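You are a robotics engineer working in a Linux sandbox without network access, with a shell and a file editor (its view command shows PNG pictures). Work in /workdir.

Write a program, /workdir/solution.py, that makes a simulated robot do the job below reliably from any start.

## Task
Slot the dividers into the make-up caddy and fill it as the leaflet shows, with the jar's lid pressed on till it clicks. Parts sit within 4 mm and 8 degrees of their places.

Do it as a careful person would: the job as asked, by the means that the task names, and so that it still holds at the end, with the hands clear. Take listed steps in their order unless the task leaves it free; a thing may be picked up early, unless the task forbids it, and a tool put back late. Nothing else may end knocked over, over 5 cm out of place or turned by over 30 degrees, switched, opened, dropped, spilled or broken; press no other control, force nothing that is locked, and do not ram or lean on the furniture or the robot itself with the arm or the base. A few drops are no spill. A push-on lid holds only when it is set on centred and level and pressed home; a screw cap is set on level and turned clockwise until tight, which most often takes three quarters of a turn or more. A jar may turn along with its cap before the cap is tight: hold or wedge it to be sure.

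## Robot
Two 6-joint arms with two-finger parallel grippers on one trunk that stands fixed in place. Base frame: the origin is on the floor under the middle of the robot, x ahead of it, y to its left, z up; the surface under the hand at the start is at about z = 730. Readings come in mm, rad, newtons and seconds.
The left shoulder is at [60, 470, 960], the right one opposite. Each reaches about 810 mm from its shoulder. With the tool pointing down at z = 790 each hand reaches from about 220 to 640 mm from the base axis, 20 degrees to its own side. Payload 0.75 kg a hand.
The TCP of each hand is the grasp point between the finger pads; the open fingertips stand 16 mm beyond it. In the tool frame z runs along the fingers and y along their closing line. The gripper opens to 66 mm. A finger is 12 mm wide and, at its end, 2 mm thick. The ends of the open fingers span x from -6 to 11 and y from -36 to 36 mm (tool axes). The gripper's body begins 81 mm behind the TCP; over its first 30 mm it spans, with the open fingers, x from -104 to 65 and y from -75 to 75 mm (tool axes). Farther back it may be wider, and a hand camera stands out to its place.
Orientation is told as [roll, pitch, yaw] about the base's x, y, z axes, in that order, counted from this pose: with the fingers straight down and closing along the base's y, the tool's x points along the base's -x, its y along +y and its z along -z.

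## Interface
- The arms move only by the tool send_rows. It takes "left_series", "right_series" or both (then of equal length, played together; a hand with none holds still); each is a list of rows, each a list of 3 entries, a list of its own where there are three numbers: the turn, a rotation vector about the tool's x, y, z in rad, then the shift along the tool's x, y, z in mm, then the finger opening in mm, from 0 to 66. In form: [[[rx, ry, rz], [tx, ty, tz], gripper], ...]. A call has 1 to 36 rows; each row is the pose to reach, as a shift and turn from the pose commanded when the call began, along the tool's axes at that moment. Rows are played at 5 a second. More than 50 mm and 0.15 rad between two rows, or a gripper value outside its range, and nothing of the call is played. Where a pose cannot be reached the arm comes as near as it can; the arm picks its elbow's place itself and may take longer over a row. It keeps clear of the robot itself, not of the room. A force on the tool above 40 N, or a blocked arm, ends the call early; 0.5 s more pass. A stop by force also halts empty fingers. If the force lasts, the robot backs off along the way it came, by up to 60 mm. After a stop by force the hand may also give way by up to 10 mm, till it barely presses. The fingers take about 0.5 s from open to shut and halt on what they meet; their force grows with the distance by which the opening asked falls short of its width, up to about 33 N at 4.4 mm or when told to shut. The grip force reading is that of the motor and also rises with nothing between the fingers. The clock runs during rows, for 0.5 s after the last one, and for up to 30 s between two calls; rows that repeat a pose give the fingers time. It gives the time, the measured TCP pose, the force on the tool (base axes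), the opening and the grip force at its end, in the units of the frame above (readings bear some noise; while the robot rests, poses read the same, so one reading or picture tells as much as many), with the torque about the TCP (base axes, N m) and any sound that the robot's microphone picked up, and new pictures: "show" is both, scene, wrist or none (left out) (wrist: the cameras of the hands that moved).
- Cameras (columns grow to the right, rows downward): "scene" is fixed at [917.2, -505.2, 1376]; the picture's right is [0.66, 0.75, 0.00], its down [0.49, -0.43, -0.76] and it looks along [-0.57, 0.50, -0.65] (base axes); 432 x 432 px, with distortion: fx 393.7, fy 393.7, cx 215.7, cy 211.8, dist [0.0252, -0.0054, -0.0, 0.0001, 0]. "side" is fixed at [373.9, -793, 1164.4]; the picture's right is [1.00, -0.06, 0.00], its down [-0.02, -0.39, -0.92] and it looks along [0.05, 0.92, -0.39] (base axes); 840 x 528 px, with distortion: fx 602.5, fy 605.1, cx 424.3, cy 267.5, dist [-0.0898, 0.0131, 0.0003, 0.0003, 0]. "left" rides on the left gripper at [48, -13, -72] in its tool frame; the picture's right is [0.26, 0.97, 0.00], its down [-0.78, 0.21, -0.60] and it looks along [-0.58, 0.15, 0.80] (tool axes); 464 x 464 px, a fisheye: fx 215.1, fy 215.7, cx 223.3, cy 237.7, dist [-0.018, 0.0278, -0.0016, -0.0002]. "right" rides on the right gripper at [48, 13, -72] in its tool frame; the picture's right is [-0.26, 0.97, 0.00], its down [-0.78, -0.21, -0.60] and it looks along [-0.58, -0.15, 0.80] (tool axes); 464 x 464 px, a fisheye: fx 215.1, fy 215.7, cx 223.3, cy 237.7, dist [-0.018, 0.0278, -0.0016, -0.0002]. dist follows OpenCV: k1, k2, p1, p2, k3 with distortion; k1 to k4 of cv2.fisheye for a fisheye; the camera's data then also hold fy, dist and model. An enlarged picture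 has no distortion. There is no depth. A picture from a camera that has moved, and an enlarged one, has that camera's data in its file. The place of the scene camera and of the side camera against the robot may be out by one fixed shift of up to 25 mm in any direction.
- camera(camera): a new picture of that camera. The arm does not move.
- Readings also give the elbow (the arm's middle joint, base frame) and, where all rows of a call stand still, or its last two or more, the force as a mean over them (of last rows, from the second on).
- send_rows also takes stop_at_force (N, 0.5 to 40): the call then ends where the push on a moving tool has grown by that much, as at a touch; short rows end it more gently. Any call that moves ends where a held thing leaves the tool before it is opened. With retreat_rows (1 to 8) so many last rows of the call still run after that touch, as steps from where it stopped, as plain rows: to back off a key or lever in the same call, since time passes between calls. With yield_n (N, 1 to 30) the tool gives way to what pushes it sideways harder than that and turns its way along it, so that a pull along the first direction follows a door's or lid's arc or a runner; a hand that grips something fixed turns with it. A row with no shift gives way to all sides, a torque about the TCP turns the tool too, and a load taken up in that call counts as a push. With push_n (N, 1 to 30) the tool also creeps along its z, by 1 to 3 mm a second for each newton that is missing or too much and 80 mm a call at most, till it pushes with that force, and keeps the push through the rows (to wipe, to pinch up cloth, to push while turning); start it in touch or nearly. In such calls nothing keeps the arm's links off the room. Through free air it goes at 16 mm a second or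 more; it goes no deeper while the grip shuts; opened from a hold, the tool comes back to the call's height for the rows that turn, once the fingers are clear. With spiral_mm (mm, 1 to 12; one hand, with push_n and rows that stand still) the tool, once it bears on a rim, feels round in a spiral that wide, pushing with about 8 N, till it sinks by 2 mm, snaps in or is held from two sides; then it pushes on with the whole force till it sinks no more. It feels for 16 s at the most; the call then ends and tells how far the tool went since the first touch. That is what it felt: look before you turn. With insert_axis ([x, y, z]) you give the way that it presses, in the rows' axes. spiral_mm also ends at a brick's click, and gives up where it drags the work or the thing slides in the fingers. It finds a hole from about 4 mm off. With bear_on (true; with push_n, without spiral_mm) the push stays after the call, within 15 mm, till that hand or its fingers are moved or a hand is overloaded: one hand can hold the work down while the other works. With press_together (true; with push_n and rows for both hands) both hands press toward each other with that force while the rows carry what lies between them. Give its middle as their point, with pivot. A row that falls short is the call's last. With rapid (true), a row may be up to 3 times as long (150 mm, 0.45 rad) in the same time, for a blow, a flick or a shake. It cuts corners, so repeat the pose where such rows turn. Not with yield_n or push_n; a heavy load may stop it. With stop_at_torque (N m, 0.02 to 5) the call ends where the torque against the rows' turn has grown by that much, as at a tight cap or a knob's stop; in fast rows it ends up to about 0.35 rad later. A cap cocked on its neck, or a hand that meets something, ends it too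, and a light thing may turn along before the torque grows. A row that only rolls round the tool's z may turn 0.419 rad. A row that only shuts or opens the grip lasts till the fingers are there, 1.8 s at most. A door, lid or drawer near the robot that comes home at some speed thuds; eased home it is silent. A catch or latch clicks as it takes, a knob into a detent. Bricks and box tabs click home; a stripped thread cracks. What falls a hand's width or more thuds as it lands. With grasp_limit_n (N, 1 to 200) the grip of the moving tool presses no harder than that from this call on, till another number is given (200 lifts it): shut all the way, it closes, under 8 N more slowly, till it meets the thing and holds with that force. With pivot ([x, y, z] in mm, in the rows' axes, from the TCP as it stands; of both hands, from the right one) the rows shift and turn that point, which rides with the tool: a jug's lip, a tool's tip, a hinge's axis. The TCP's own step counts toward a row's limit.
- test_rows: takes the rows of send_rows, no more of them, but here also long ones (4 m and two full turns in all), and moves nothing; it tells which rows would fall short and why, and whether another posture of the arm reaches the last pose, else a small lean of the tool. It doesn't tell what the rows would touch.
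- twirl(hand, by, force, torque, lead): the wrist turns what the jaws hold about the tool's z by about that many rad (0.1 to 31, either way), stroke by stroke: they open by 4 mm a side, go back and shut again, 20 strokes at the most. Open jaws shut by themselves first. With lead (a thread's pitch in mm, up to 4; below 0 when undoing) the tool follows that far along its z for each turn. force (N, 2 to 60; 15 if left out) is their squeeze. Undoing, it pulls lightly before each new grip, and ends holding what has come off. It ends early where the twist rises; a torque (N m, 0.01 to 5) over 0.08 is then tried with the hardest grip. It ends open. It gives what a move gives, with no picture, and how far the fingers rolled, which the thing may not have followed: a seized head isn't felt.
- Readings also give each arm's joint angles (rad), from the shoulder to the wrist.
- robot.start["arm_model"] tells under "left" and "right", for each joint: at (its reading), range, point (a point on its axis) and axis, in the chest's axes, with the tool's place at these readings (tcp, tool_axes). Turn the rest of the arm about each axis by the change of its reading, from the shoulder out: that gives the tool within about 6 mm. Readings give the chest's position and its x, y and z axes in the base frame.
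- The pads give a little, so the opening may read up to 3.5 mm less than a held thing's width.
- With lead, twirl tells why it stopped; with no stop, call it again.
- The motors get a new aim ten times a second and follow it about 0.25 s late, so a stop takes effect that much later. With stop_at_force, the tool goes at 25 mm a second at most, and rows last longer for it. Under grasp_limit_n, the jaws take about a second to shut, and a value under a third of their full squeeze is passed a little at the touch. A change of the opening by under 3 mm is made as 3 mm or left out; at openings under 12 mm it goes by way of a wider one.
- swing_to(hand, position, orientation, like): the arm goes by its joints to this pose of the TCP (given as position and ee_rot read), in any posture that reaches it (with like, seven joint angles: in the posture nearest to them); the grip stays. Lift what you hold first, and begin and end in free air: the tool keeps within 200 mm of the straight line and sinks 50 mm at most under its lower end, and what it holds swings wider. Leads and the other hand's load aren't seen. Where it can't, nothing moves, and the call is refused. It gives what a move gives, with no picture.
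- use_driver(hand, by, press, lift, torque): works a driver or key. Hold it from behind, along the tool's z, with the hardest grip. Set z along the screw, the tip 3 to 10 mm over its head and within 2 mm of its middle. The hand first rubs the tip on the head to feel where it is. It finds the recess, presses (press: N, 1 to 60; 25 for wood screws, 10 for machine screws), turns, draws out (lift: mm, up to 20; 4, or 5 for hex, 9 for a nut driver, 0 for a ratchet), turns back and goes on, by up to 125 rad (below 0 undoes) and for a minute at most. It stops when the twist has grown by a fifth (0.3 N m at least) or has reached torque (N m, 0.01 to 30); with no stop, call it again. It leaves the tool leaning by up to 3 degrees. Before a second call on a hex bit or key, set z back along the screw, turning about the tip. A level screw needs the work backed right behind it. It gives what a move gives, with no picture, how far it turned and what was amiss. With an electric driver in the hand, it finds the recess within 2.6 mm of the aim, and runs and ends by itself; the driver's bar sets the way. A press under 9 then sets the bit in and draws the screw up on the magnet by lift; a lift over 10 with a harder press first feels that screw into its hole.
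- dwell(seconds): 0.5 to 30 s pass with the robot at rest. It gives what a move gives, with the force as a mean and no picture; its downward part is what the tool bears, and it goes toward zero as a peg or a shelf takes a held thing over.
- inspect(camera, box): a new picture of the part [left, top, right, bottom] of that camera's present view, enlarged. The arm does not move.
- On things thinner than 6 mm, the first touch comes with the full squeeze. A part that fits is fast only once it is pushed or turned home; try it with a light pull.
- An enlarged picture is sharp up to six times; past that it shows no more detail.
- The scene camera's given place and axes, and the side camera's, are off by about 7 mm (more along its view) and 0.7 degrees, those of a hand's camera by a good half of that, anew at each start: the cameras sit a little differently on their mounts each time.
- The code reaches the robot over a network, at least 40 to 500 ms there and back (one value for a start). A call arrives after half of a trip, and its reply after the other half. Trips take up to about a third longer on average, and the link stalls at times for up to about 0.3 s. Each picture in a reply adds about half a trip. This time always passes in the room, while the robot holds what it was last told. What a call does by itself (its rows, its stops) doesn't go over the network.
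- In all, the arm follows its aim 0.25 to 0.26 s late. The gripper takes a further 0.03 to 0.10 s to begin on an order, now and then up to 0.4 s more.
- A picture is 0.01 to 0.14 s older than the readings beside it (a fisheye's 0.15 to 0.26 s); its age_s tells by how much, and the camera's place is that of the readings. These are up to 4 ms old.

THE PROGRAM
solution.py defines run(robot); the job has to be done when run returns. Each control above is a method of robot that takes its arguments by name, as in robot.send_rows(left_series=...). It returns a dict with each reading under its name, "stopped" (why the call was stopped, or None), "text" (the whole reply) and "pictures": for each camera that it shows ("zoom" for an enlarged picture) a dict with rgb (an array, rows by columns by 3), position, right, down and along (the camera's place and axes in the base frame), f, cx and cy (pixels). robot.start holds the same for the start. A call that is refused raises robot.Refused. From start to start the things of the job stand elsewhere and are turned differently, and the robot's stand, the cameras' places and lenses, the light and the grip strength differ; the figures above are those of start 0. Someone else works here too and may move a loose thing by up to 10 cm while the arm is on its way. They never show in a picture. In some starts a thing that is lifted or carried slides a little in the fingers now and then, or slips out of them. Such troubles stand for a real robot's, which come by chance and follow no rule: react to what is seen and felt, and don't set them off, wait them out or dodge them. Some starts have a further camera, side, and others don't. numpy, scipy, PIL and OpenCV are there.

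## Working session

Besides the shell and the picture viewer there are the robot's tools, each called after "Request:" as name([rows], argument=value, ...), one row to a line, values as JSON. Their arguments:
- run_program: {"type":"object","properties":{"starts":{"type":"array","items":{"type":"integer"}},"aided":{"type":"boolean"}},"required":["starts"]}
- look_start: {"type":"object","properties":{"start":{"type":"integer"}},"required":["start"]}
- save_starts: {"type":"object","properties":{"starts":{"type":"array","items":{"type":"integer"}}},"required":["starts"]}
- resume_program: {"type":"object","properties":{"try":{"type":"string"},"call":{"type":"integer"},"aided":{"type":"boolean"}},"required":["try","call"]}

Start 0 reads:
time_s: 0.0
left_position: [329.9, 129.8, 1051.2]
left_ee_rot: [0.01, 0.007, -0.002]
left_force: [0.1, 0.0, -0.1]
left_ft_torque: [-0.01, -0.01, -0.01]
left_opening: 65.9
left_gripper_force: 0.1
left_joint angles: [0.901, 0.269, 0.0, 1.243, 0.0, 1.642, 0.899]
left_elbow: [145.2, 362.0, 1233.1]
right_position: [421.5, -253.1, 1022.2]
right_ee_rot: [-0.009, 0.011, 0.002]
right_force: [-0.8, 0.0, 0.4]
right_ft_torque: [0.0, 0.0, 0.02]
right_opening: 65.9
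right_gripper_force: 0.0
right_joint angles: [0.541, 0.225, 0.0, 1.405, -0.002, 1.527, 0.539]
right_elbow: [167.1, -406.1, 1239.0]
chest position: [-0.1, 0.0, 960.2]
chest axes: [[1.0, 0.0002, 0.0], [-0.0002, 1.0, 0.0], [0.0, 0.0, 1.0]]
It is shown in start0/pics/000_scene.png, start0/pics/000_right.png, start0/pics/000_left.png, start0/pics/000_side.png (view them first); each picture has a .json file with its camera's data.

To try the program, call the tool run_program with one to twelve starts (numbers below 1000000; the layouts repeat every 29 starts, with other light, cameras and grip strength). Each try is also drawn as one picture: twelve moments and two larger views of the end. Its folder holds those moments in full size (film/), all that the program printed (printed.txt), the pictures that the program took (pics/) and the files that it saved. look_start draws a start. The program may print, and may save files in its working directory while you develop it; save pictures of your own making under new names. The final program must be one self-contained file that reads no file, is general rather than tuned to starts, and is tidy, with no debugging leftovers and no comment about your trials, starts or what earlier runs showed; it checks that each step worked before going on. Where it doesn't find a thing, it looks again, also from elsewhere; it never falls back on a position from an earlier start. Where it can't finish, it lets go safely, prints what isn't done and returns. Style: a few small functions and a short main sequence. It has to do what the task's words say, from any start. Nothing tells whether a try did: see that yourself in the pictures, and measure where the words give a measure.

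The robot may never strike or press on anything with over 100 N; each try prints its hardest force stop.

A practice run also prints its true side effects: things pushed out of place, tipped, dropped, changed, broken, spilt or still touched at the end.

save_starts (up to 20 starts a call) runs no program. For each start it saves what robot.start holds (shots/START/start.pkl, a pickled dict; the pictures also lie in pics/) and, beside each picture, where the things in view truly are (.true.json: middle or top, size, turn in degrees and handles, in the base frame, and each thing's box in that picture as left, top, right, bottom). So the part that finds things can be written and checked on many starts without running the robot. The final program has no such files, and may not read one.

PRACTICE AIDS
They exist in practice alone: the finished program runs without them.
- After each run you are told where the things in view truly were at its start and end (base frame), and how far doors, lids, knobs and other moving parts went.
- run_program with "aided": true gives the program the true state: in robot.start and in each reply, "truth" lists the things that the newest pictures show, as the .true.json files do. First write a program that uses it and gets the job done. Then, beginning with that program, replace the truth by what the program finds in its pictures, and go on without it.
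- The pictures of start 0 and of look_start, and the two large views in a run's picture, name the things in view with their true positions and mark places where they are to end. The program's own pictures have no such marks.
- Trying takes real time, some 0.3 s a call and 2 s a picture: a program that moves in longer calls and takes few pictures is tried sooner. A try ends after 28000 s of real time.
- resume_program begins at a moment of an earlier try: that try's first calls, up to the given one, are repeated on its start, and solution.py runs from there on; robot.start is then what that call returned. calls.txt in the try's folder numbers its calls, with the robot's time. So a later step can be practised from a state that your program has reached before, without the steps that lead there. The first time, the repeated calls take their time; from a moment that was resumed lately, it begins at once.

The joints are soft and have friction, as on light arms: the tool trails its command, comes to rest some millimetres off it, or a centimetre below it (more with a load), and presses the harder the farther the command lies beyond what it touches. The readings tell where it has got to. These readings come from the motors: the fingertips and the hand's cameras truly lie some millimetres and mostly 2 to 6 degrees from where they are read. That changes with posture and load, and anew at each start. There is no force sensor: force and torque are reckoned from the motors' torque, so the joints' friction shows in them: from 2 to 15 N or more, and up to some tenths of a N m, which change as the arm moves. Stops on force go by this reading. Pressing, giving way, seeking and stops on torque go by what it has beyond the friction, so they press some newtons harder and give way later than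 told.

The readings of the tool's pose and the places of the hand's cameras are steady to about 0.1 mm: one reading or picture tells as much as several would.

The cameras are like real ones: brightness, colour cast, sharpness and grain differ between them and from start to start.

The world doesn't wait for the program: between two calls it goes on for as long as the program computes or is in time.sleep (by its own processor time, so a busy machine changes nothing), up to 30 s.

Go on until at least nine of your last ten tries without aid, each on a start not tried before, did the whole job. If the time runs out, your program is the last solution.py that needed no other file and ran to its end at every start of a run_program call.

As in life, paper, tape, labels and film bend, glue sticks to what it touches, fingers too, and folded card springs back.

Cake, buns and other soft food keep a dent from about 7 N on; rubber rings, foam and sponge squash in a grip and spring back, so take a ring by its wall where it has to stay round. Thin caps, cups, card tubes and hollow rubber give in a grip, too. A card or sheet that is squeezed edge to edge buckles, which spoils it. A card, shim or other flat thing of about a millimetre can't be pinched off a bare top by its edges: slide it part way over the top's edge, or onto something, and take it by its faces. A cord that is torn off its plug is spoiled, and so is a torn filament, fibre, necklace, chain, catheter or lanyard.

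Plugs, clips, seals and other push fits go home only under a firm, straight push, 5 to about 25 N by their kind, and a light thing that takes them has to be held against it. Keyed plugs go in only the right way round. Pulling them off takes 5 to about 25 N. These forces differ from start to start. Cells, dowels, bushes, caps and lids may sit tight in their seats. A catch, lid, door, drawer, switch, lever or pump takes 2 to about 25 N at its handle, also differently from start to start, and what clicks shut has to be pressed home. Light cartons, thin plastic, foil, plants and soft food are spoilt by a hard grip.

```bash
cd /workdir; ls -laR . | head -60; for f in start0/pics/*.json; do echo $f; cat $f; echo; done; nproc; free -g; python3 -V; pip list 2>/dev/null
```

```text
.:
total 16
drwxr-xr-x  4 agent agent 4096 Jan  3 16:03 .
drwxr-xr-x 22 root  root  4096 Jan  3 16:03 ..
drwxr-xr-x  2 agent agent 4096 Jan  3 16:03 pics
drwxr-xr-x  3 agent agent 4096 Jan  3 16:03 start0

./pics:
total 8
drwxr-xr-x 2 agent agent 4096 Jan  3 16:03 .
drwxr-xr-x 4 agent agent 4096 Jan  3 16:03 ..

./start0:
total 12
drwxr-xr-x 3 agent agent 4096 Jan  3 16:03 .
drwxr-xr-x 4 agent agent 4096 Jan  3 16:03 ..
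drwxr-xr-x 2 agent agent 4096 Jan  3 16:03 pics

./start0/pics:
total 1652
drwxr-xr-x 2 agent agent   4096 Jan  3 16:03 .
drwxr-xr-x 3 agent agent   4096 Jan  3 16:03 ..
-rw-r--r-- 1 agent agent    273 Jan  1  1970 000_left.json
-rw-r--r-- 1 agent agent 307911 Jan  1  1970 000_left.png
-rw-r--r-- 1 agent agent    276 Jan  1  1970 000_right.json
-rw-r--r-- 1 agent agent 300332 Jan  1  1970 000_right.png
-rw-r--r-- 1 agent agent    272 Jan  1  1970 000_scene.json
-rw-r--r-- 1 agent agent 326259 Jan  1  1970 000_scene.png
-rw-r--r-- 1 agent agent    275 Jan  1  1970 000_side.json
-rw-r--r-- 1 agent agent 721308 Jan  1  1970 000_side.png
start0/pics/000_left.json
{"position": [282.1, 116.4, 1124.9], "right": [-0.2534, 0.9673, 0.0138], "down": [0.7795, 0.1956, 0.5951], "along": [0.5729, 0.1616, -0.8036], "f": 215.1, "cx": 223.3, "cy": 237.7, "fy": 215.7, "dist": [-0.018, 0.0278, -0.0016, -0.0002], "model": "fisheye", "age_s": 0.227}
start0/pics/000_right.json
{"position": [374.0, -240.9, 1094.3], "right": [0.2559, 0.9667, -0.0083], "down": [0.7812, -0.2018, 0.5907], "along": [0.5694, -0.1576, -0.8068], "f": 215.1, "cx": 223.3, "cy": 237.7, "fy": 215.7, "dist": [-0.018, 0.0278, -0.0016, -0.0002], "model": "fisheye", "age_s": 0.187}
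start0/pics/000_scene.json
{"position": [917.2, -505.2, 1376.0], "right": [0.6624, 0.7491, 0.0], "down": [0.4856, -0.4294, -0.7614], "along": [-0.5704, 0.5044, -0.6482], "f": 393.7, "cx": 215.7, "cy": 211.8, "fy": 393.7, "dist": [0.0252, -0.0054, -0.0, 0.0001, 0], "model": "radial", "age_s": 0.042}
start0/pics/000_side.json
{"position": [373.9, -793.0, 1164.4], "right": [0.9984, -0.0565, 0.0], "down": [-0.0219, -0.3876, -0.9216], "along": [0.0521, 0.9201, -0.3882], "f": 602.5, "cx": 424.3, "cy": 267.5, "fy": 605.1, "dist": [-0.0898, 0.0131, 0.0003, 0.0003, 0], "model": "radial", "age_s": 0.043}
2
               total        used        free      shared  buff/cache   available
Mem:               3           0           3           0           0           3
Swap:              0           0           0
Python 3.13.15
```

View /workdir/start0/pics/000_scene.png

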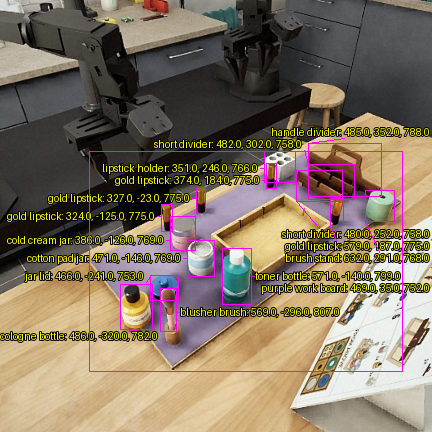

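View /workdir/start0/pics/000_right.png

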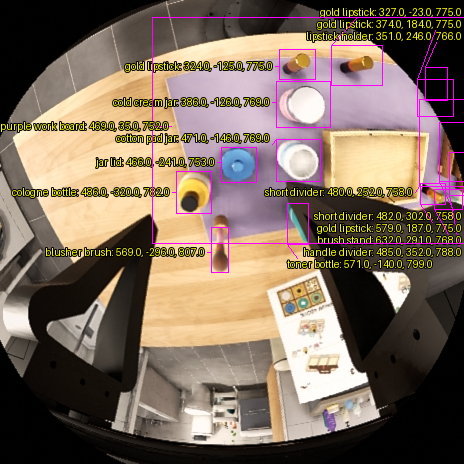

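View /workdir/start0/pics/000_left.png

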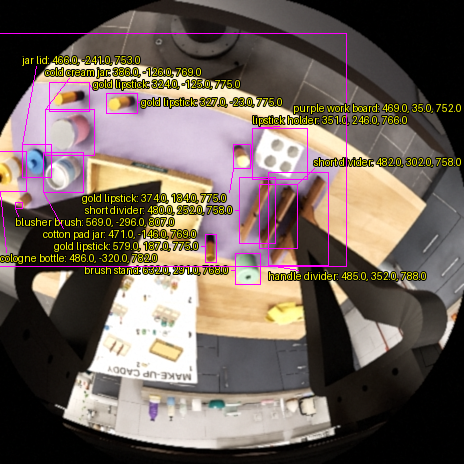

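View /workdir/start0/pics/000_side.png

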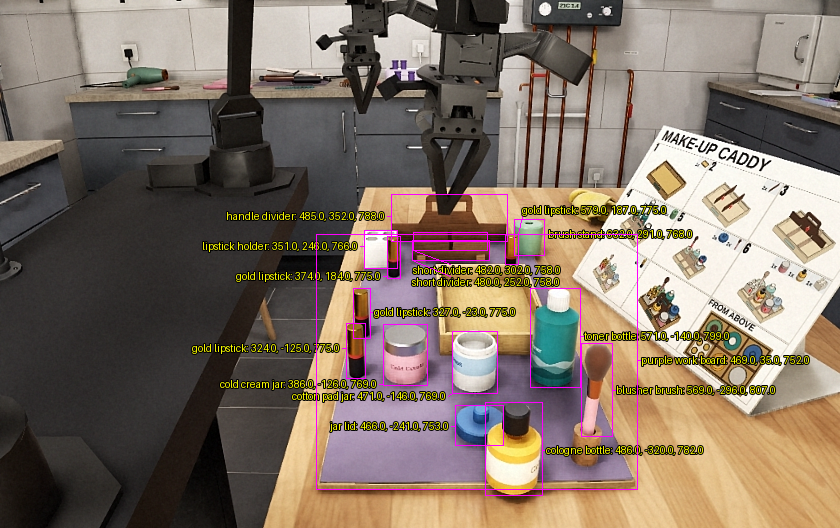

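Request:
save_starts(starts=[0,1,2,3,4,5,6,7,8,9,10,11,12,13,14,15,16,17,18,19])

```text
shots/0: start.pkl, pics/000_scene.true.json, pics/000_right.true.json, pics/000_left.true.json, pics/000_side.true.json
shots/1: start.pkl, pics/000_scene.true.json, pics/000_right.true.json, pics/000_left.true.json, pics/000_side.true.json
shots/2: start.pkl, pics/000_scene.true.json, pics/000_right.true.json, pics/000_left.true.json, pics/000_side.true.json
shots/3: start.pkl, pics/000_scene.true.json, pics/000_right.true.json, pics/000_left.true.json, pics/000_side.true.json
shots/4: start.pkl, pics/000_scene.true.json, pics/000_right.true.json, pics/000_left.true.json, pics/000_side.true.json
shots/5: start.pkl, pics/000_scene.true.json, pics/000_right.true.json, pics/000_left.true.json, pics/000_side.true.json
shots/6: start.pkl, pics/000_scene.true.json, pics/000_right.true.json, pics/000_left.true.json, pics/000_side.true.json
shots/7: start.pkl, pics/000_scene.true.json, pics/000_right.true.json, pics/000_left.true.json, pics/000_side.true.json
shots/8: start.pkl, pics/000_scene.true.json, pics/000_right.true.json, pics/000_left.true.json, pics/000_side.true.json
shots/9: start.pkl, pics/000_scene.true.json, pics/000_right.true.json, pics/000_left.true.json, pics/000_side.true.json
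shots/10: start.pkl, pics/000_scene.true.json, pics/000_right.true.json, pics/000_left.true.json, pics/000_side.true.json
shots/11: start.pkl, pics/000_scene.true.json, pics/000_right.true.json, pics/000_left.true.json, pics/000_side.true.json
shots/12: start.pkl, pics/000_scene.true.json, pics/000_right.true.json, pics/000_left.true.json, pics/000_side.true.json
shots/13: start.pkl, pics/000_scene.true.json, pics/000_right.true.json, pics/000_left.true.json, pics/000_side.true.json
shots/14: start.pkl, pics/000_scene.true.json, pics/000_right.true.json, pics/000_left.true.json, pics/000_side.true.json
shots/15: start.pkl, pics/000_scene.true.json, pics/000_right.true.json, pics/000_left.true.json, pics/000_side.true.json
shots/16: start.pkl, pics/000_scene.true.json, pics/000_right.true.json, pics/000_left.true.json, pics/000_side.true.json
shots/17: start.pkl, pics/000_scene.true.json, pics/000_right.true.json, pics/000_left.true.json, pics/000_side.true.json
shots/18: start.pkl, pics/000_scene.true.json, pics/000_right.true.json, pics/000_left.true.json, pics/000_side.true.json
shots/19: start.pkl, pics/000_scene.true.json, pics/000_right.true.json, pics/000_left.true.json, pics/000_side.true.json
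```

```bash
cd /workdir; ls -R shots | head -40; python3 -c "
import numpy, scipy, cv2, PIL; print(numpy.__version__, scipy.__version__, cv2.__version__, PIL.__version__)"; python3 -c "import matplotlib"; python3 -c "import sklearn"; python3 -c "import torch"; which gcc g++ cc
```

```text
shots:
0
1
10
11
12
13
14
15
16
17
18
19
2
3
4
5
6
7
8
9

shots/0:
pics
start.pkl

shots/0/pics:
000_left.json
000_left.png
000_left.true.json
000_right.json
000_right.png
000_right.true.json
000_scene.json
000_scene.png
000_scene.true.json
000_side.json
000_side.png
000_side.true.json

2.3.5 1.16.1 4.12.0 12.3.0Traceback (most recent call last):
  File "<string>", line 1, in <module>
    import matplotlib
ModuleNotFoundError: No module named 'matplotlib'
Traceback (most recent call last):
  File "<string>", line 1, in <module>
    import sklearn
ModuleNotFoundError: No module named 'sklearn'
Traceback (most recent call last):
  File "<string>", line 1, in <module>
    import torch
ModuleNotFoundError: No module named 'torch'
which: no gcc in (/usr/local/sbin:/usr/local/bin:/usr/sbin:/usr/bin:/sbin:/bin)
which: no g++ in (/usr/local/sbin:/usr/local/bin:/usr/sbin:/usr/bin:/sbin:/bin)
which: no cc in (/usr/local/sbin:/usr/local/bin:/usr/sbin:/usr/bin:/sbin:/bin)
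```

Request:
save_starts(starts=[20,21,22,23,24,25,26,27,28,29,30,31,32,33,34,35,36,37,38,39])

```text
shots/20: start.pkl, pics/000_scene.true.json, pics/000_right.true.json, pics/000_left.true.json, pics/000_side.true.json
shots/21: start.pkl, pics/000_scene.true.json, pics/000_right.true.json, pics/000_left.true.json, pics/000_side.true.json
shots/22: start.pkl, pics/000_scene.true.json, pics/000_right.true.json, pics/000_left.true.json, pics/000_side.true.json
shots/23: start.pkl, pics/000_scene.true.json, pics/000_right.true.json, pics/000_left.true.json, pics/000_side.true.json
shots/24: start.pkl, pics/000_scene.true.json, pics/000_right.true.json, pics/000_left.true.json, pics/000_side.true.json
shots/25: start.pkl, pics/000_scene.true.json, pics/000_right.true.json, pics/000_left.true.json, pics/000_side.true.json
shots/26: start.pkl, pics/000_scene.true.json, pics/000_right.true.json, pics/000_left.true.json, pics/000_side.true.json
shots/27: start.pkl, pics/000_scene.true.json, pics/000_right.true.json, pics/000_left.true.json, pics/000_side.true.json
shots/28: start.pkl, pics/000_scene.true.json, pics/000_right.true.json, pics/000_left.true.json, pics/000_side.true.json
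shots/29: start.pkl, pics/000_scene.true.json, pics/000_right.true.json, pics/000_left.true.json, pics/000_side.true.json
shots/30: start.pkl, pics/000_scene.true.json, pics/000_right.true.json, pics/000_left.true.json, pics/000_side.true.json
shots/31: start.pkl, pics/000_scene.true.json, pics/000_right.true.json, pics/000_left.true.json, pics/000_side.true.json
shots/32: start.pkl, pics/000_scene.true.json, pics/000_right.true.json, pics/000_left.true.json, pics/000_side.true.json
shots/33: start.pkl, pics/000_scene.true.json, pics/000_right.true.json, pics/000_left.true.json, pics/000_side.true.json
shots/34: start.pkl, pics/000_scene.true.json, pics/000_right.true.json, pics/000_left.true.json, pics/000_side.true.json
shots/35: start.pkl, pics/000_scene.true.json, pics/000_right.true.json, pics/000_left.true.json, pics/000_side.true.json
shots/36: start.pkl, pics/000_scene.true.json, pics/000_right.true.json, pics/000_left.true.json, pics/000_side.true.json
shots/37: start.pkl, pics/000_scene.true.json, pics/000_right.true.json, pics/000_left.true.json, pics/000_side.true.json
shots/38: start.pkl, pics/000_scene.true.json, pics/000_right.true.json, pics/000_left.true.json, pics/000_side.true.json
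shots/39: start.pkl, pics/000_scene.true.json, pics/000_right.true.json, pics/000_left.true.json, pics/000_side.true.json
```

```bash
cd /workdir; cat shots/0/pics/000_scene.true.json; echo; python3 -c "
import pickle
d=pickle.load(open('shots/0/start.pkl','rb'))
for k,v in d.items():
    if k=='pictures':
        for c,p in v.items(): print(c,{a:(b.shape if hasattr(b,'shape') and b.ndim>1 else b) for a,b in p.items()})
    else: print(k,repr(v))
"
```

```text
{"time_s": 0.0, "things": [{"name": "short divider", "centre": [482.0, 302.0, 758.0], "size": [142.0, 5.0, 36.0], "yaw": -3.0, "tilt": 0, "foot_top_z": [740.0, 776.0], "box": [308, 164, 354, 199]}, {"name": "short divider", "centre": [480.0, 252.0, 758.0], "size": [142.0, 5.0, 36.0], "yaw": -3.0, "tilt": 0, "foot_top_z": [740.0, 776.0], "box": [296, 170, 342, 201]}, {"name": "handle divider", "centre": [485.0, 352.0, 788.0], "size": [230.0, 6.0, 96.0], "yaw": -3.0, "tilt": 0, "foot_top_z": [740.0, 836.0], "box": [308, 143, 381, 196]}, {"name": "lipstick holder", "centre": [351.0, 246.0, 766.0], "size": [58.0, 58.0, 52.0], "yaw": -2.0, "tilt": 0, "foot_top_z": [740.0, 792.0], "box": [264, 151, 295, 182]}, {"name": "gold lipstick", "centre": [374.0, 184.0, 775.0], "size": [20.0, 20.0, 70.0], "yaw": 72.0, "tilt": 0, "foot_top_z": [740.0, 810.0], "box": [266, 163, 276, 188]}, {"name": "gold lipstick", "centre": [579.0, 187.0, 775.0], "size": [20.0, 20.0, 70.0], "yaw": -180.0, "tilt": 0, "foot_top_z": [740.0, 810.0], "box": [330, 198, 343, 225]}, {"name": "gold lipstick", "centre": [324.0, -125.0, 775.0], "size": [20.0, 20.0, 70.0], "yaw": 179.0, "tilt": 0, "foot_top_z": [740.0, 810.0], "box": [161, 204, 172, 231]}, {"name": "gold lipstick", "centre": [327.0, -23.0, 775.0], "size": [20.0, 20.0, 70.0], "yaw": -175.0, "tilt":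 0, "foot_top_z": [740.0, 810.0], "box": [196, 187, 205, 213]}, {"name": "brush stand", "centre": [632.0, 291.0, 768.0], "size": [56.0, 56.0, 56.0], "yaw": 116.0, "tilt": 0, "foot_top_z": [740.0, 796.0], "box": [365, 190, 394, 221]}, {"name": "blusher brush", "centre": [569.0, -296.0, 807.0], "size": [26.0, 26.0, 135.0], "yaw": -93.0, "tilt": 0, "foot_top_z": [740.0, 875.0], "box": [160, 288, 176, 331]}, {"name": "cotton pad jar", "centre": [471.0, -146.0, 769.0], "size": [54.0, 54.0, 58.0], "yaw": -93.0, "tilt": 0, "foot_top_z": [740.0, 798.0], "box": [187, 240, 214, 276]}, {"name": "toner bottle", "centre": [571.0, -140.0, 799.0], "size": [54.0, 54.0, 118.0], "yaw": -93.0, "tilt": 0, "foot_top_z": [740.0, 858.0], "box": [222, 248, 251, 304]}, {"name": "cologne bottle", "centre": [486.0, -320.0, 782.0], "size": [52.0, 52.0, 84.0], "yaw": 75.0, "tilt": 0, "foot_top_z": [740.0, 824.0], "box": [120, 284, 152, 329]}, {"name": "cold cream jar", "centre": [386.0, -126.0, 769.0], "size": [55.0, 55.0, 58.0], "yaw": 6.0, "tilt": 0, "foot_top_z": [740.0, 798.0], "box": [170, 216, 195, 250]}, {"name": "jar lid", "centre": [466.0, -241.0, 753.0], "size": [56.0, 56.0, 27.0], "yaw": -93.0, "tilt": 0, "foot_top_z": [740.0, 767.0], "box": [150, 275, 178, 300]}, {"name": "purple work board", "centre": [469.0, 35.0, 752.0], "size": [720.0, 320.0, 45.0], "yaw": -93.0, "tilt": 0, "foot_top_z": [730.0, 775.0], "box": [89, 151, 402, 371]}]}
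stopped None
text 'time_s: 0.0\nleft_position: [329.9, 129.8, 1051.2]\nleft_ee_rot: [0.01, 0.007, -0.002]\nleft_force: [0.1, 0.0, -0.1]\nleft_ft_torque: [-0.01, -0.01, -0.01]\nleft_opening: 65.9\nleft_gripper_force: 0.1\nleft_joint angles: [0.901, 0.269, 0.0, 1.243, 0.0, 1.642, 0.899]\nleft_elbow: [145.2, 362.0, 1233.1]\nright_position: [421.5, -253.1, 1022.2]\nright_ee_rot: [-0.009, 0.011, 0.002]\nright_force: [-0.8, 0.0, 0.4]\nright_ft_torque: [0.0, 0.0, 0.02]\nright_opening: 65.9\nright_gripper_force: 0.0\nright_joint angles: [0.541, 0.225, 0.0, 1.405, -0.002, 1.527, 0.539]\nright_elbow: [167.1, -406.1, 1239.0]\nchest position: [-0.1, 0.0, 960.2]\nchest axes: [[1.0, 0.0002, 0.0], [-0.0002, 1.0, 0.0], [0.0, 0.0, 1.0]]'
time_s 0.0
left_position [329.9, 129.8, 1051.2]
left_ee_rot [0.01, 0.007, -0.002]
left_force [0.1, 0.0, -0.1]
left_ft_torque [-0.01, -0.01, -0.01]
left_opening 65.9
left_gripper_force 0.1
left_joint angles [0.901, 0.269, 0.0, 1.243, 0.0, 1.642, 0.899]
left_elbow [145.2, 362.0, 1233.1]
right_position [421.5, -253.1, 1022.2]
right_ee_rot [-0.009, 0.011, 0.002]
right_force [-0.8, 0.0, 0.4]
right_ft_torque [0.0, 0.0, 0.02]
right_opening 65.9
right_gripper_force 0.0
right_joint angles [0.541, 0.225, 0.0, 1.405, -0.002, 1.527, 0.539]
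right_elbow [167.1, -406.1, 1239.0]
chest position [-0.1, 0.0, 960.2]
chest axes [[1.0, 0.0002, 0.0], [-0.0002, 1.0, 0.0], [0.0, 0.0, 1.0]]
scene {'position': array([ 917.2, -505.2, 1376. ]), 'right': array([0.6624, 0.7491, 0.    ]), 'down': array([ 0.4856, -0.4294, -0.7614]), 'along': array([-0.5704,  0.5044, -0.6482]), 'f': 393.7, 'cx': 215.7, 'cy': 211.8, 'fy': 393.7, 'dist': array([ 0.0252, -0.0054, -0.    ,  0.0001,  0.    ]), 'model': 'radial', 'age_s': 0.042, 'rgb': (432, 432, 3)}
right {'position': array([ 374. , -240.9, 1094.3]), 'right': array([ 0.2559,  0.9667, -0.0083]), 'down': array([ 0.7812, -0.2018,  0.5907]), 'along': array([ 0.5694, -0.1576, -0.8068]), 'f': 215.1, 'cx': 223.3, 'cy': 237.7, 'fy': 215.7, 'dist': array([-0.018 ,  0.0278, -0.0016, -0.0002]), 'model': 'fisheye', 'age_s': 0.187, 'rgb': (464, 464, 3)}
left {'position': array([ 282.1,  116.4, 1124.9]), 'right': array([-0.2534,  0.9673,  0.0138]), 'down': array([0.7795, 0.1956, 0.5951]), 'along': array([ 0.5729,  0.1616, -0.8036]), 'f': 215.1, 'cx': 223.3, 'cy': 237.7, 'fy': 215.7, 'dist': array([-0.018 ,  0.0278, -0.0016, -0.0002]), 'model': 'fisheye', 'age_s': 0.227, 'rgb': (464, 464, 3)}
side {'position': array([ 373.9, -793. , 1164.4]), 'right': array([ 0.9984, -0.0565,  0.    ]), 'down': array([-0.0219, -0.3876, -0.9216]), 'along': array([ 0.0521,  0.9201, -0.3882]), 'f': 602.5, 'cx': 424.3, 'cy': 267.5, 'fy': 605.1, 'dist': array([-0.0898,  0.0131,  0.0003,  0.0003,  0.    ]), 'model': 'radial', 'age_s': 0.043, 'rgb': (528, 840, 3)}
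arm_model {'left': {'at': [0.90076, 0.26965, 0.00017, 1.24233, -0.0007, 1.64288, 0.89815], 'range': [[-3.05433, 3.05433], [-1.81514, 1.22173], [0.0, 0.0], [0.03491, 3.10669], [-3.05433, 3.05433], [-1.8326, 2.19911], [-3.05433, 3.05433]], 'point': [[60.0, 470.0, -48.0], [60.0, 470.0, 0.0], [60.0, 470.0, 0.0], [145.3, 362.4, 273.3], [269.3, 205.9, 285.1], [331.3, 127.7, 290.9], [330.5, 128.8, 186.2]], 'axis': [[0.0, 0.0, -1.0], [0.7838, 0.6211, 0.0], [0.0, 0.0, 0.0], [0.7838, 0.6211, 0.0], [-0.62, 0.7824, -0.0588], [0.7837, 0.6211, 0.0007], [0.0077, -0.0108, 0.9999]], 'slides': [False, False, False, False, False, False, False], 'tcp': [329.8, 129.8, 91.2], 'tool_axes': [[-1.0, 0.0017, 0.0069], [0.0018, 0.9999, 0.0108], [-0.0069, 0.0108, -0.9999]]}, 'right': {'at': [0.54123, 0.22445, 0.0, 1.40429, -0.00122, 1.52716, 0.53913], 'range': [[-3.05433, 3.05433], [-1.81514, 1.22173], [0.0, 0.0], [0.03491, 3.10669], [-3.05433, 3.05433], [-1.8326, 2.19911], [-3.05433, 3.05433]], 'point': [[60.0, -470.0, -48.1], [60.0, -470.0, 0.0], [60.0, -470.0, 0.0], [167.0, -405.7, 279.2], [338.1, -302.8, 267.6], [423.7, -251.4, 261.8], [422.5, -252.3, 157.1]], 'axis': [[0.0, 0.0, 1.0], [-0.5151, 0.8571, 0.0], [0.0, 0.0, 0.0], [-0.5151, 0.8571, 0.0], [0.8557, 0.5143, -0.0579], [-0.5152, 0.8571, -0.0012], [-0.0116, -0.0084, -0.9999]], 'slides': [False, False, False, False, False, False, False], 'tcp': [421.5, -253.1, 62.1], 'tool_axes': [[-0.9999, -0.0012, 0.0108], [-0.0013, 1.0, -0.0084], [-0.0108, -0.0084, -0.9999]]}}
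```

```bash
cd /workdir; mkdir -p dev view; cat > dev/sheet.py <<'E'
import sys, numpy as np, cv2
def sheet(files, out, cols=3, scale=1.0):
    ims=[cv2.imread(f) for f in files]
    h=max(i.shape[0] for i in ims); w=max(i.shape[1] for i in ims)
    rows=(len(ims)+cols-1)//cols
    S=np.zeros((rows*h,cols*w,3),np.uint8)
    for k,i in enumerate(ims):
        S[(k//cols)*h:(k//cols)*h+i.shape[0],(k%cols)*w:(k%cols)*w+i.shape[1]]=i
    if scale!=1: S=cv2.resize(S,None,fx=scale,fy=scale,interpolation=cv2.INTER_CUBIC if scale>1 else cv2.INTER_AREA)
    cv2.imwrite(out,S)
if __name__=='__main__':
    sheet(sys.argv[4:],sys.argv[1],int(sys.argv[2]),float(sys.argv[3]))
E
python3 dev/sheet.py view/a.png 4 1 $(for i in 0 1 2 3 4 5 6 7 8 9 10 11; do echo shots/$i/pics/000_scene.png; done)
python3 - <<'E'
import json,pickle
for s in range(0,29):
    d=json.load(open(f'/workdir/shots/{s}/pics/000_scene.true.json'))
    st=pickle.load(open(f'/workdir/shots/{s}/start.pkl','rb'))
    print(s, list(st['pictures']), st['left_position'], st['right_position'], st['chest position'] if 'chest position' in st else '', st['pictures']['scene']['position'], st['pictures']['side']['position'] if 'side' in st['pictures'] else None)
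    if s<6:
        for t in d['things']: print('   ',t['name'],t['centre'],t['size'],t['yaw'],t['foot_top_z'])
E
```

```text
0 ['scene', 'right', 'left', 'side'] [329.9, 129.8, 1051.2] [421.5, -253.1, 1022.2] [-0.1, 0.0, 960.2] [ 917.2 -505.2 1376. ] [ 373.9 -793.  1164.4]
    short divider [482.0, 302.0, 758.0] [142.0, 5.0, 36.0] -3.0 [740.0, 776.0]
    short divider [480.0, 252.0, 758.0] [142.0, 5.0, 36.0] -3.0 [740.0, 776.0]
    handle divider [485.0, 352.0, 788.0] [230.0, 6.0, 96.0] -3.0 [740.0, 836.0]
    lipstick holder [351.0, 246.0, 766.0] [58.0, 58.0, 52.0] -2.0 [740.0, 792.0]
    gold lipstick [374.0, 184.0, 775.0] [20.0, 20.0, 70.0] 72.0 [740.0, 810.0]
    gold lipstick [579.0, 187.0, 775.0] [20.0, 20.0, 70.0] -180.0 [740.0, 810.0]
    gold lipstick [324.0, -125.0, 775.0] [20.0, 20.0, 70.0] 179.0 [740.0, 810.0]
    gold lipstick [327.0, -23.0, 775.0] [20.0, 20.0, 70.0] -175.0 [740.0, 810.0]
    brush stand [632.0, 291.0, 768.0] [56.0, 56.0, 56.0] 116.0 [740.0, 796.0]
    blusher brush [569.0, -296.0, 807.0] [26.0, 26.0, 135.0] -93.0 [740.0, 875.0]
    cotton pad jar [471.0, -146.0, 769.0] [54.0, 54.0, 58.0] -93.0 [740.0, 798.0]
    toner bottle [571.0, -140.0, 799.0] [54.0, 54.0, 118.0] -93.0 [740.0, 858.0]
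    cologne bottle [486.0, -320.0, 782.0] [52.0, 52.0, 84.0] 75.0 [740.0, 824.0]
    cold cream jar [386.0, -126.0, 769.0] [55.0, 55.0, 58.0] 6.0 [740.0, 798.0]
    jar lid [466.0, -241.0, 753.0] [56.0, 56.0, 27.0] -93.0 [740.0, 767.0]
    purple work board [469.0, 35.0, 752.0] [720.0, 320.0, 45.0] -93.0 [730.0, 775.0]
1 ['scene', 'right', 'left', 'side'] [386.8, 159.2, 961.8] [261.0, -126.3, 1073.5] [-0.1, 0.1, 960.0] [ 986.8  376.3 1439.8] [ 211.8 1230.1 1133.8]
    short divider [446.0, 310.0, 758.0] [142.0, 5.0, 36.0] -11.0 [740.0, 776.0]
    short divider [436.0, 261.0, 758.0] [142.0, 5.0, 36.0] -11.0 [740.0, 776.0]
    handle divider [456.0, 359.0, 788.0] [230.0, 6.0, 96.0] -11.0 [740.0, 836.0]
    lipstick holder [296.0, 264.0, 766.0] [58.0, 58.0, 52.0] 126.0 [740.0, 792.0]
    gold lipstick [443.0, 211.0, 775.0] [20.0, 20.0, 70.0] -74.0 [740.0, 810.0]
    gold lipstick [359.0, 165.0, 775.0] [20.0, 20.0, 70.0] -178.0 [740.0, 810.0]
    gold lipstick [254.0, 23.0, 775.0] [20.0, 20.0, 70.0] 48.0 [740.0, 810.0]
    gold lipstick [302.0, -64.0, 775.0] [20.0, 20.0, 70.0] -19.0 [740.0, 810.0]
    brush stand [554.0, 212.0, 768.0] [56.0, 56.0, 56.0] -15.0 [740.0, 796.0]
    blusher brush [442.0, -294.0, 807.0] [26.0, 26.0, 135.0] -101.0 [740.0, 875.0]
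    cotton pad jar [253.0, -149.0, 769.0] [54.0, 54.0, 58.0] -8.0 [740.0, 798.0]
    toner bottle [364.0, -120.0, 799.0] [54.0, 54.0, 118.0] 134.0 [740.0, 858.0]
    cologne bottle [430.0, -355.0, 772.0] [52.0, 52.0, 84.0] -5.0 [730.0, 814.0]
    cold cream jar [235.0, -67.0, 769.0] [55.0, 55.0, 58.0] -31.0 [740.0, 798.0]
    jar lid [349.0, -224.0, 753.0] [56.0, 56.0, 27.0] -101.0 [740.0, 767.0]
    caddy tray [437.0, 38.0, 756.0] [240.0, 152.0, 32.0] -101.0 [740.0, 772.0]
2 ['scene', 'right', 'left', 'side'] [378.2, 178.5, 1010.8] [271.2, -102.4, 1061.3] [0.1, 0.0, 960.0] [ 914.8 -457.1 1402.7] [  166.  -1162.5  1112.9]
    short divider [408.0, 347.0, 758.0] [142.0, 5.0, 36.0] 8.0 [740.0, 776.0]
    short divider [416.0, 297.0, 758.0] [142.0, 5.0, 36.0] 8.0 [740.0, 776.0]
    handle divider [401.0, 396.0, 788.0] [230.0, 6.0, 96.0] 8.0 [740.0, 836.0]
    lipstick holder [300.0, 214.0, 766.0] [58.0, 58.0, 52.0] -70.0 [740.0, 792.0]
    gold lipstick [368.0, 255.0, 775.0] [20.0, 20.0, 70.0] 86.0 [740.0, 810.0]
    gold lipstick [295.0, 349.0, 775.0] [20.0, 20.0, 70.0] -122.0 [740.0, 810.0]
    gold lipstick [306.0, -12.0, 775.0] [20.0, 20.0, 70.0] 148.0 [740.0, 810.0]
    gold lipstick [396.0, -52.0, 775.0] [20.0, 20.0, 70.0] 131.0 [740.0, 810.0]
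    brush stand [609.0, 205.0, 764.0] [56.0, 56.0, 56.0] -87.0 [729.0, 799.0]
    blusher brush [609.0, -223.0, 807.0] [26.0, 26.0, 135.0] -82.0 [740.0, 875.0]
    cotton pad jar [508.0, -91.0, 769.0] [54.0, 54.0, 58.0] 26.0 [740.0, 798.0]
    toner bottle [624.0, -122.0, 799.0] [54.0, 54.0, 118.0] -179.0 [740.0, 858.0]
    cologne bottle [614.0, -284.0, 772.0] [52.0, 52.0, 84.0] -3.0 [730.0, 814.0]
    cold cream jar [379.0, -150.0, 769.0] [55.0, 55.0, 58.0] -109.0 [740.0, 798.0]
    jar lid [497.0, -189.0, 753.0] [56.0, 56.0, 27.0] -82.0 [740.0, 767.0]
    caddy tray [492.0, 88.0, 756.0] [240.0, 152.0, 32.0] -82.0 [740.0, 772.0]
3 ['scene', 'right', 'left', 'side'] [335.1, 115.4, 1003.0] [301.6, -184.8, 1076.2] [0.1, -0.0, 960.0] [ 375.2 -750.3 1369.2] [  -44.3 -1434.7  1581.6]
    short divider [338.0, 310.0, 758.0] [142.0, 5.0, 36.0] 6.0 [740.0, 776.0]
    short divider [343.0, 261.0, 758.0] [142.0, 5.0, 36.0] 6.0 [740.0, 776.0]
    handle divider [333.0, 360.0, 788.0] [230.0, 6.0, 96.0] 6.0 [740.0, 836.0]
    lipstick holder [264.0, 192.0, 766.0] [58.0, 58.0, 52.0] -165.0 [740.0, 792.0]
    gold lipstick [207.0, 286.0, 775.0] [20.0, 20.0, 70.0] -129.0 [740.0, 810.0]
    gold lipstick [367.0, 198.0, 775.0] [20.0, 20.0, 70.0] 100.0 [740.0, 810.0]
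    gold lipstick [236.0, -126.0, 775.0] [20.0, 20.0, 70.0] -87.0 [740.0, 810.0]
    gold lipstick [231.0, -185.0, 775.0] [20.0, 20.0, 70.0] 68.0 [740.0, 810.0]
    brush stand [535.0, 86.0, 765.0] [56.0, 56.0, 56.0] -3.0 [728.0, 801.0]
    blusher brush [513.0, -268.0, 807.0] [26.0, 26.0, 135.0] -84.0 [740.0, 875.0]
    cotton pad jar [374.0, -137.0, 769.0] [54.0, 54.0, 58.0] -1.0 [740.0, 798.0]
    toner bottle [639.0, -94.0, 756.0] [54.0, 54.0, 118.0] -85.0 [725.0, 788.0]
    cologne bottle [395.0, -345.0, 776.0] [52.0, 52.0, 84.0] 66.0 [727.0, 825.0]
    cold cream jar [253.0, 9.0, 769.0] [55.0, 55.0, 58.0] -95.0 [740.0, 798.0]
    jar lid [403.0, -229.0, 753.0] [56.0, 56.0, 27.0] -84.0 [740.0, 767.0]
    caddy tray [410.0, 48.0, 756.0] [240.0, 152.0, 32.0] -84.0 [740.0, 772.0]
4 ['scene', 'right', 'left', 'side'] [348.2, 285.9, 1085.6] [348.0, -58.7, 960.5] [-0.1, -0.2, 960.0] [ 468.   719.2 1517.4] [   71.9 -1025.2  1190.3]
    short divider [427.0, 435.0, 758.0] [142.0, 5.0, 36.0] 3.0 [740.0, 776.0]
    short divider [430.0, 385.0, 758.0] [142.0, 5.0, 36.0] 3.0 [740.0, 776.0]
    handle divider [424.0, 485.0, 788.0] [230.0, 6.0, 96.0] 3.0 [740.0, 836.0]
    lipstick holder [597.0, 432.0, 764.0] [58.0, 58.0, 52.0] 145.0 [730.0, 798.0]
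    gold lipstick [282.0, 349.0, 775.0] [20.0, 20.0, 70.0] 39.0 [740.0, 810.0]
    gold lipstick [277.0, 392.0, 775.0] [20.0, 20.0, 70.0] -119.0 [740.0, 810.0]
    gold lipstick [396.0, 40.0, 775.0] [20.0, 20.0, 70.0] 4.0 [740.0, 810.0]
    gold lipstick [312.0, 103.0, 775.0] [20.0, 20.0, 70.0] -151.0 [740.0, 810.0]
    brush stand [538.0, 338.0, 768.0] [56.0, 56.0, 56.0] -87.0 [740.0, 796.0]
    blusher brush [578.0, -150.0, 807.0] [26.0, 26.0, 135.0] -87.0 [740.0, 875.0]
    cotton pad jar [492.0, -27.0, 769.0] [54.0, 54.0, 58.0] 105.0 [740.0, 798.0]
    toner bottle [563.0, 4.0, 799.0] [54.0, 54.0, 118.0] -87.0 [740.0, 858.0]
    cologne bottle [574.0, -246.0, 772.0] [52.0, 52.0, 84.0] 178.0 [730.0, 814.0]
    cold cream jar [337.0, -60.0, 769.0] [55.0, 55.0, 58.0] 128.0 [740.0, 798.0]
    jar lid [470.0, -107.0, 753.0] [56.0, 56.0, 27.0] -87.0 [740.0, 767.0]
    purple work board [443.0, 167.0, 752.0] [720.0, 320.0, 45.0] -87.0 [730.0, 775.0]
5 ['scene', 'right', 'left', 'side'] [342.1, 90.7, 1036.7] [447.1, -338.1, 1007.1] [0.1, 0.1, 960.1] [   26.9 -1034.6  1491.3] [-173.2  459.  1199.5]
    short divider [425.0, 223.0, 758.0] [142.0, 5.0, 36.0] -6.0 [740.0, 776.0]
    short divider [421.0, 173.0, 758.0] [142.0, 5.0, 36.0] -6.0 [740.0, 776.0]
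    handle divider [430.0, 272.0, 788.0] [230.0, 6.0, 96.0] -6.0 [740.0, 836.0]
    lipstick holder [294.0, 115.0, 766.0] [58.0, 58.0, 52.0] 52.0 [740.0, 792.0]
    gold lipstick [467.0, 101.0, 775.0] [20.0, 20.0, 70.0] 85.0 [740.0, 810.0]
    gold lipstick [573.0, -43.0, 765.0] [20.0, 20.0, 70.0] 154.0 [730.0, 800.0]
    gold lipstick [580.0, -201.0, 740.0] [20.0, 20.0, 70.0] -95.0 [728.0, 752.0]
    gold lipstick [230.0, -175.0, 775.0] [20.0, 20.0, 70.0] 54.0 [740.0, 810.0]
    brush stand [549.0, 176.0, 768.0] [56.0, 56.0, 56.0] 135.0 [740.0, 796.0]
    blusher brush [482.0, -379.0, 807.0] [26.0, 26.0, 135.0] -96.0 [740.0, 875.0]
    cotton pad jar [281.0, -115.0, 769.0] [54.0, 54.0, 58.0] -69.0 [740.0, 798.0]
    toner bottle [528.0, -277.0, 799.0] [54.0, 54.0, 118.0] 142.0 [740.0, 858.0]
    cologne bottle [296.0, -302.0, 782.0] [52.0, 52.0, 84.0] 131.0 [740.0, 824.0]
    cold cream jar [302.0, -199.0, 769.0] [55.0, 55.0, 58.0] 88.0 [740.0, 798.0]
    jar lid [382.0, -319.0, 753.0] [56.0, 56.0, 27.0] -96.0 [740.0, 767.0]
    caddy tray [444.0, -48.0, 756.0] [240.0, 152.0, 32.0] -96.0 [740.0, 772.0]
6 ['scene', 'right', 'left', 'side'] [324.0, 143.5, 995.2] [318.4, -154.7, 1043.1] [0.1, -0.0, 959.9] [ 530.9 -733.  1338.3] [  561.6 -1557.   1245.2]
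7 ['scene', 'right', 'left', 'side'] [347.8, 64.6, 987.0] [306.5, -177.8, 1084.2] [-0.0, 0.1, 960.1] [ 258.8 -687.8 1446.4] [ 266.   841.1 1214.8]
8 ['scene', 'right', 'left', 'side'] [336.4, 112.5, 1037.7] [368.4, -197.0, 984.8] [0.1, 0.1, 960.0] [  329.  -1027.8  1489.6] [ 1.5000e+00 -1.9452e+03  1.5253e+03]
9 ['scene', 'right', 'left', 'side'] [319.1, 155.7, 1063.5] [330.6, -127.2, 983.3] [-0.0, 0.1, 960.1] [ 713.4  669.1 1494.7] [-351.1 -327.6 1210.4]
10 ['scene', 'right', 'left', 'side'] [336.3, 111.8, 1009.6] [360.4, -212.7, 1020.9] [0.0, 0.0, 960.2] [ 742.   794.7 1728.7] [ 201.1 -849.7 1043.9]
11 ['scene', 'right', 'left', 'side'] [352.8, 29.8, 1002.5] [349.6, -229.6, 1030.0] [0.2, -0.0, 959.8] [ 188.  -819.3 1411.8] [1059.2  105.7 1270.3]
12 ['scene', 'right', 'left', 'side'] [279.5, 78.0, 1062.7] [408.7, -332.2, 1089.5] [-0.1, -0.1, 959.8] [ 132.6  643.9 1369.8] [  94.5 1495.2 1250.6]
13 ['scene', 'right', 'left', 'side'] [349.3, 56.3, 1002.6] [333.1, -291.5, 999.9] [-0.0, 0.1, 960.1] [ 884.7  316.1 1551.4] [ 326.9  754.4 1149.3]
14 ['scene', 'right', 'left', 'side'] [314.7, 162.7, 1057.0] [325.0, -140.5, 1004.9] [-0.0, 0.1, 960.0] [ 478.7 -683.7 1371.2] [  -50.6 -1015.7  1304.5]
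15 ['scene', 'right', 'left', 'side'] [331.2, 125.2, 1048.2] [336.4, -111.2, 1033.1] [0.1, 0.2, 959.9] [ 230.8  734.3 1394. ] [ -84.  -977.7 1318.1]
16 ['scene', 'right', 'left', 'side'] [353.9, 3.5, 960.2] [382.8, -391.1, 1092.2] [0.0, 0.0, 960.0] [ 317.8  663.6 1365.7] [  88.5 -872.7 1160.5]
17 ['scene', 'right', 'left', 'side'] [285.6, 51.5, 1040.2] [386.7, -376.8, 1055.5] [-0.0, 0.1, 960.0] [-210.3  316.  1447.1] [ 185.5 -829.8 1246.1]
18 ['scene', 'right', 'left', 'side'] [387.0, 156.2, 961.8] [266.5, -114.6, 1075.7] [-0.0, -0.0, 960.0] [ 322.7 -615.7 1406.3] [  -46.1 -1377.1  1419.8]
19 ['scene', 'right', 'left', 'side'] [337.2, 107.9, 996.5] [367.7, -199.4, 1037.0] [0.0, 0.2, 959.9] [-346.6 -251.1 1348.6] [ 463.2  790.1 1145.8]
20 ['scene', 'right', 'left', 'side'] [329.0, 131.5, 1047.7] [362.7, -207.4, 1023.1] [-0.1, 0.1, 959.9] [ 781.1  567.5 1396.5] [ 182.6 -706.8 1159.3]
21 ['scene', 'right', 'left', 'side'] [349.3, 55.7, 1011.1] [413.4, -320.3, 1025.5] [-0.1, 0.1, 960.1] [ -150.2 -1343.9  1742.8] [ 206.2 -905.8 1085. ]
22 ['scene', 'right', 'left', 'side'] [346.6, 72.7, 1028.7] [366.7, -201.7, 1024.1] [0.1, 0.0, 960.1] [ 215.8  716.7 1324.1] [  27.  -704.1 1260.2]
23 ['scene', 'right', 'left', 'side'] [271.6, 102.9, 1076.8] [373.2, -188.1, 1021.4] [-0.1, -0.0, 960.0] [ 175.7 -738.9 1403.3] [   37.9 -1507.2  1510.3]
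24 ['scene', 'right', 'left', 'side'] [353.4, 26.1, 960.2] [390.8, -353.5, 1013.2] [-0.0, -0.1, 960.2] [-234.3  819.5 2045. ] [ 212.7 -851.4 1167.2]
25 ['scene', 'right', 'left', 'side'] [318.9, 154.5, 1056.4] [399.8, -209.8, 998.5] [0.1, 0.1, 960.1] [-215.9  699.3 1683.5] [  76.6  755.4 1162.4]
26 ['scene', 'right', 'left', 'side'] [271.8, 103.8, 1069.1] [442.2, -293.8, 984.3] [-0.2, 0.0, 960.0] [ 480.   475.1 1587.8] [   15.9 -1054.7  1350.2]
27 ['scene', 'right', 'left', 'side'] [341.8, 92.0, 989.0] [364.3, -204.2, 1009.3] [0.1, -0.1, 960.1] [-753.4 -963.9 1706. ] [  34.3  856.1 1214. ]
28 ['scene', 'right', 'left', 'side'] [327.4, 135.0, 1001.8] [329.4, -129.7, 1044.7] [0.0, 0.0, 959.8] [ 787.2  246.6 1580.9] [  93.2 -726.6 1207.6]
```

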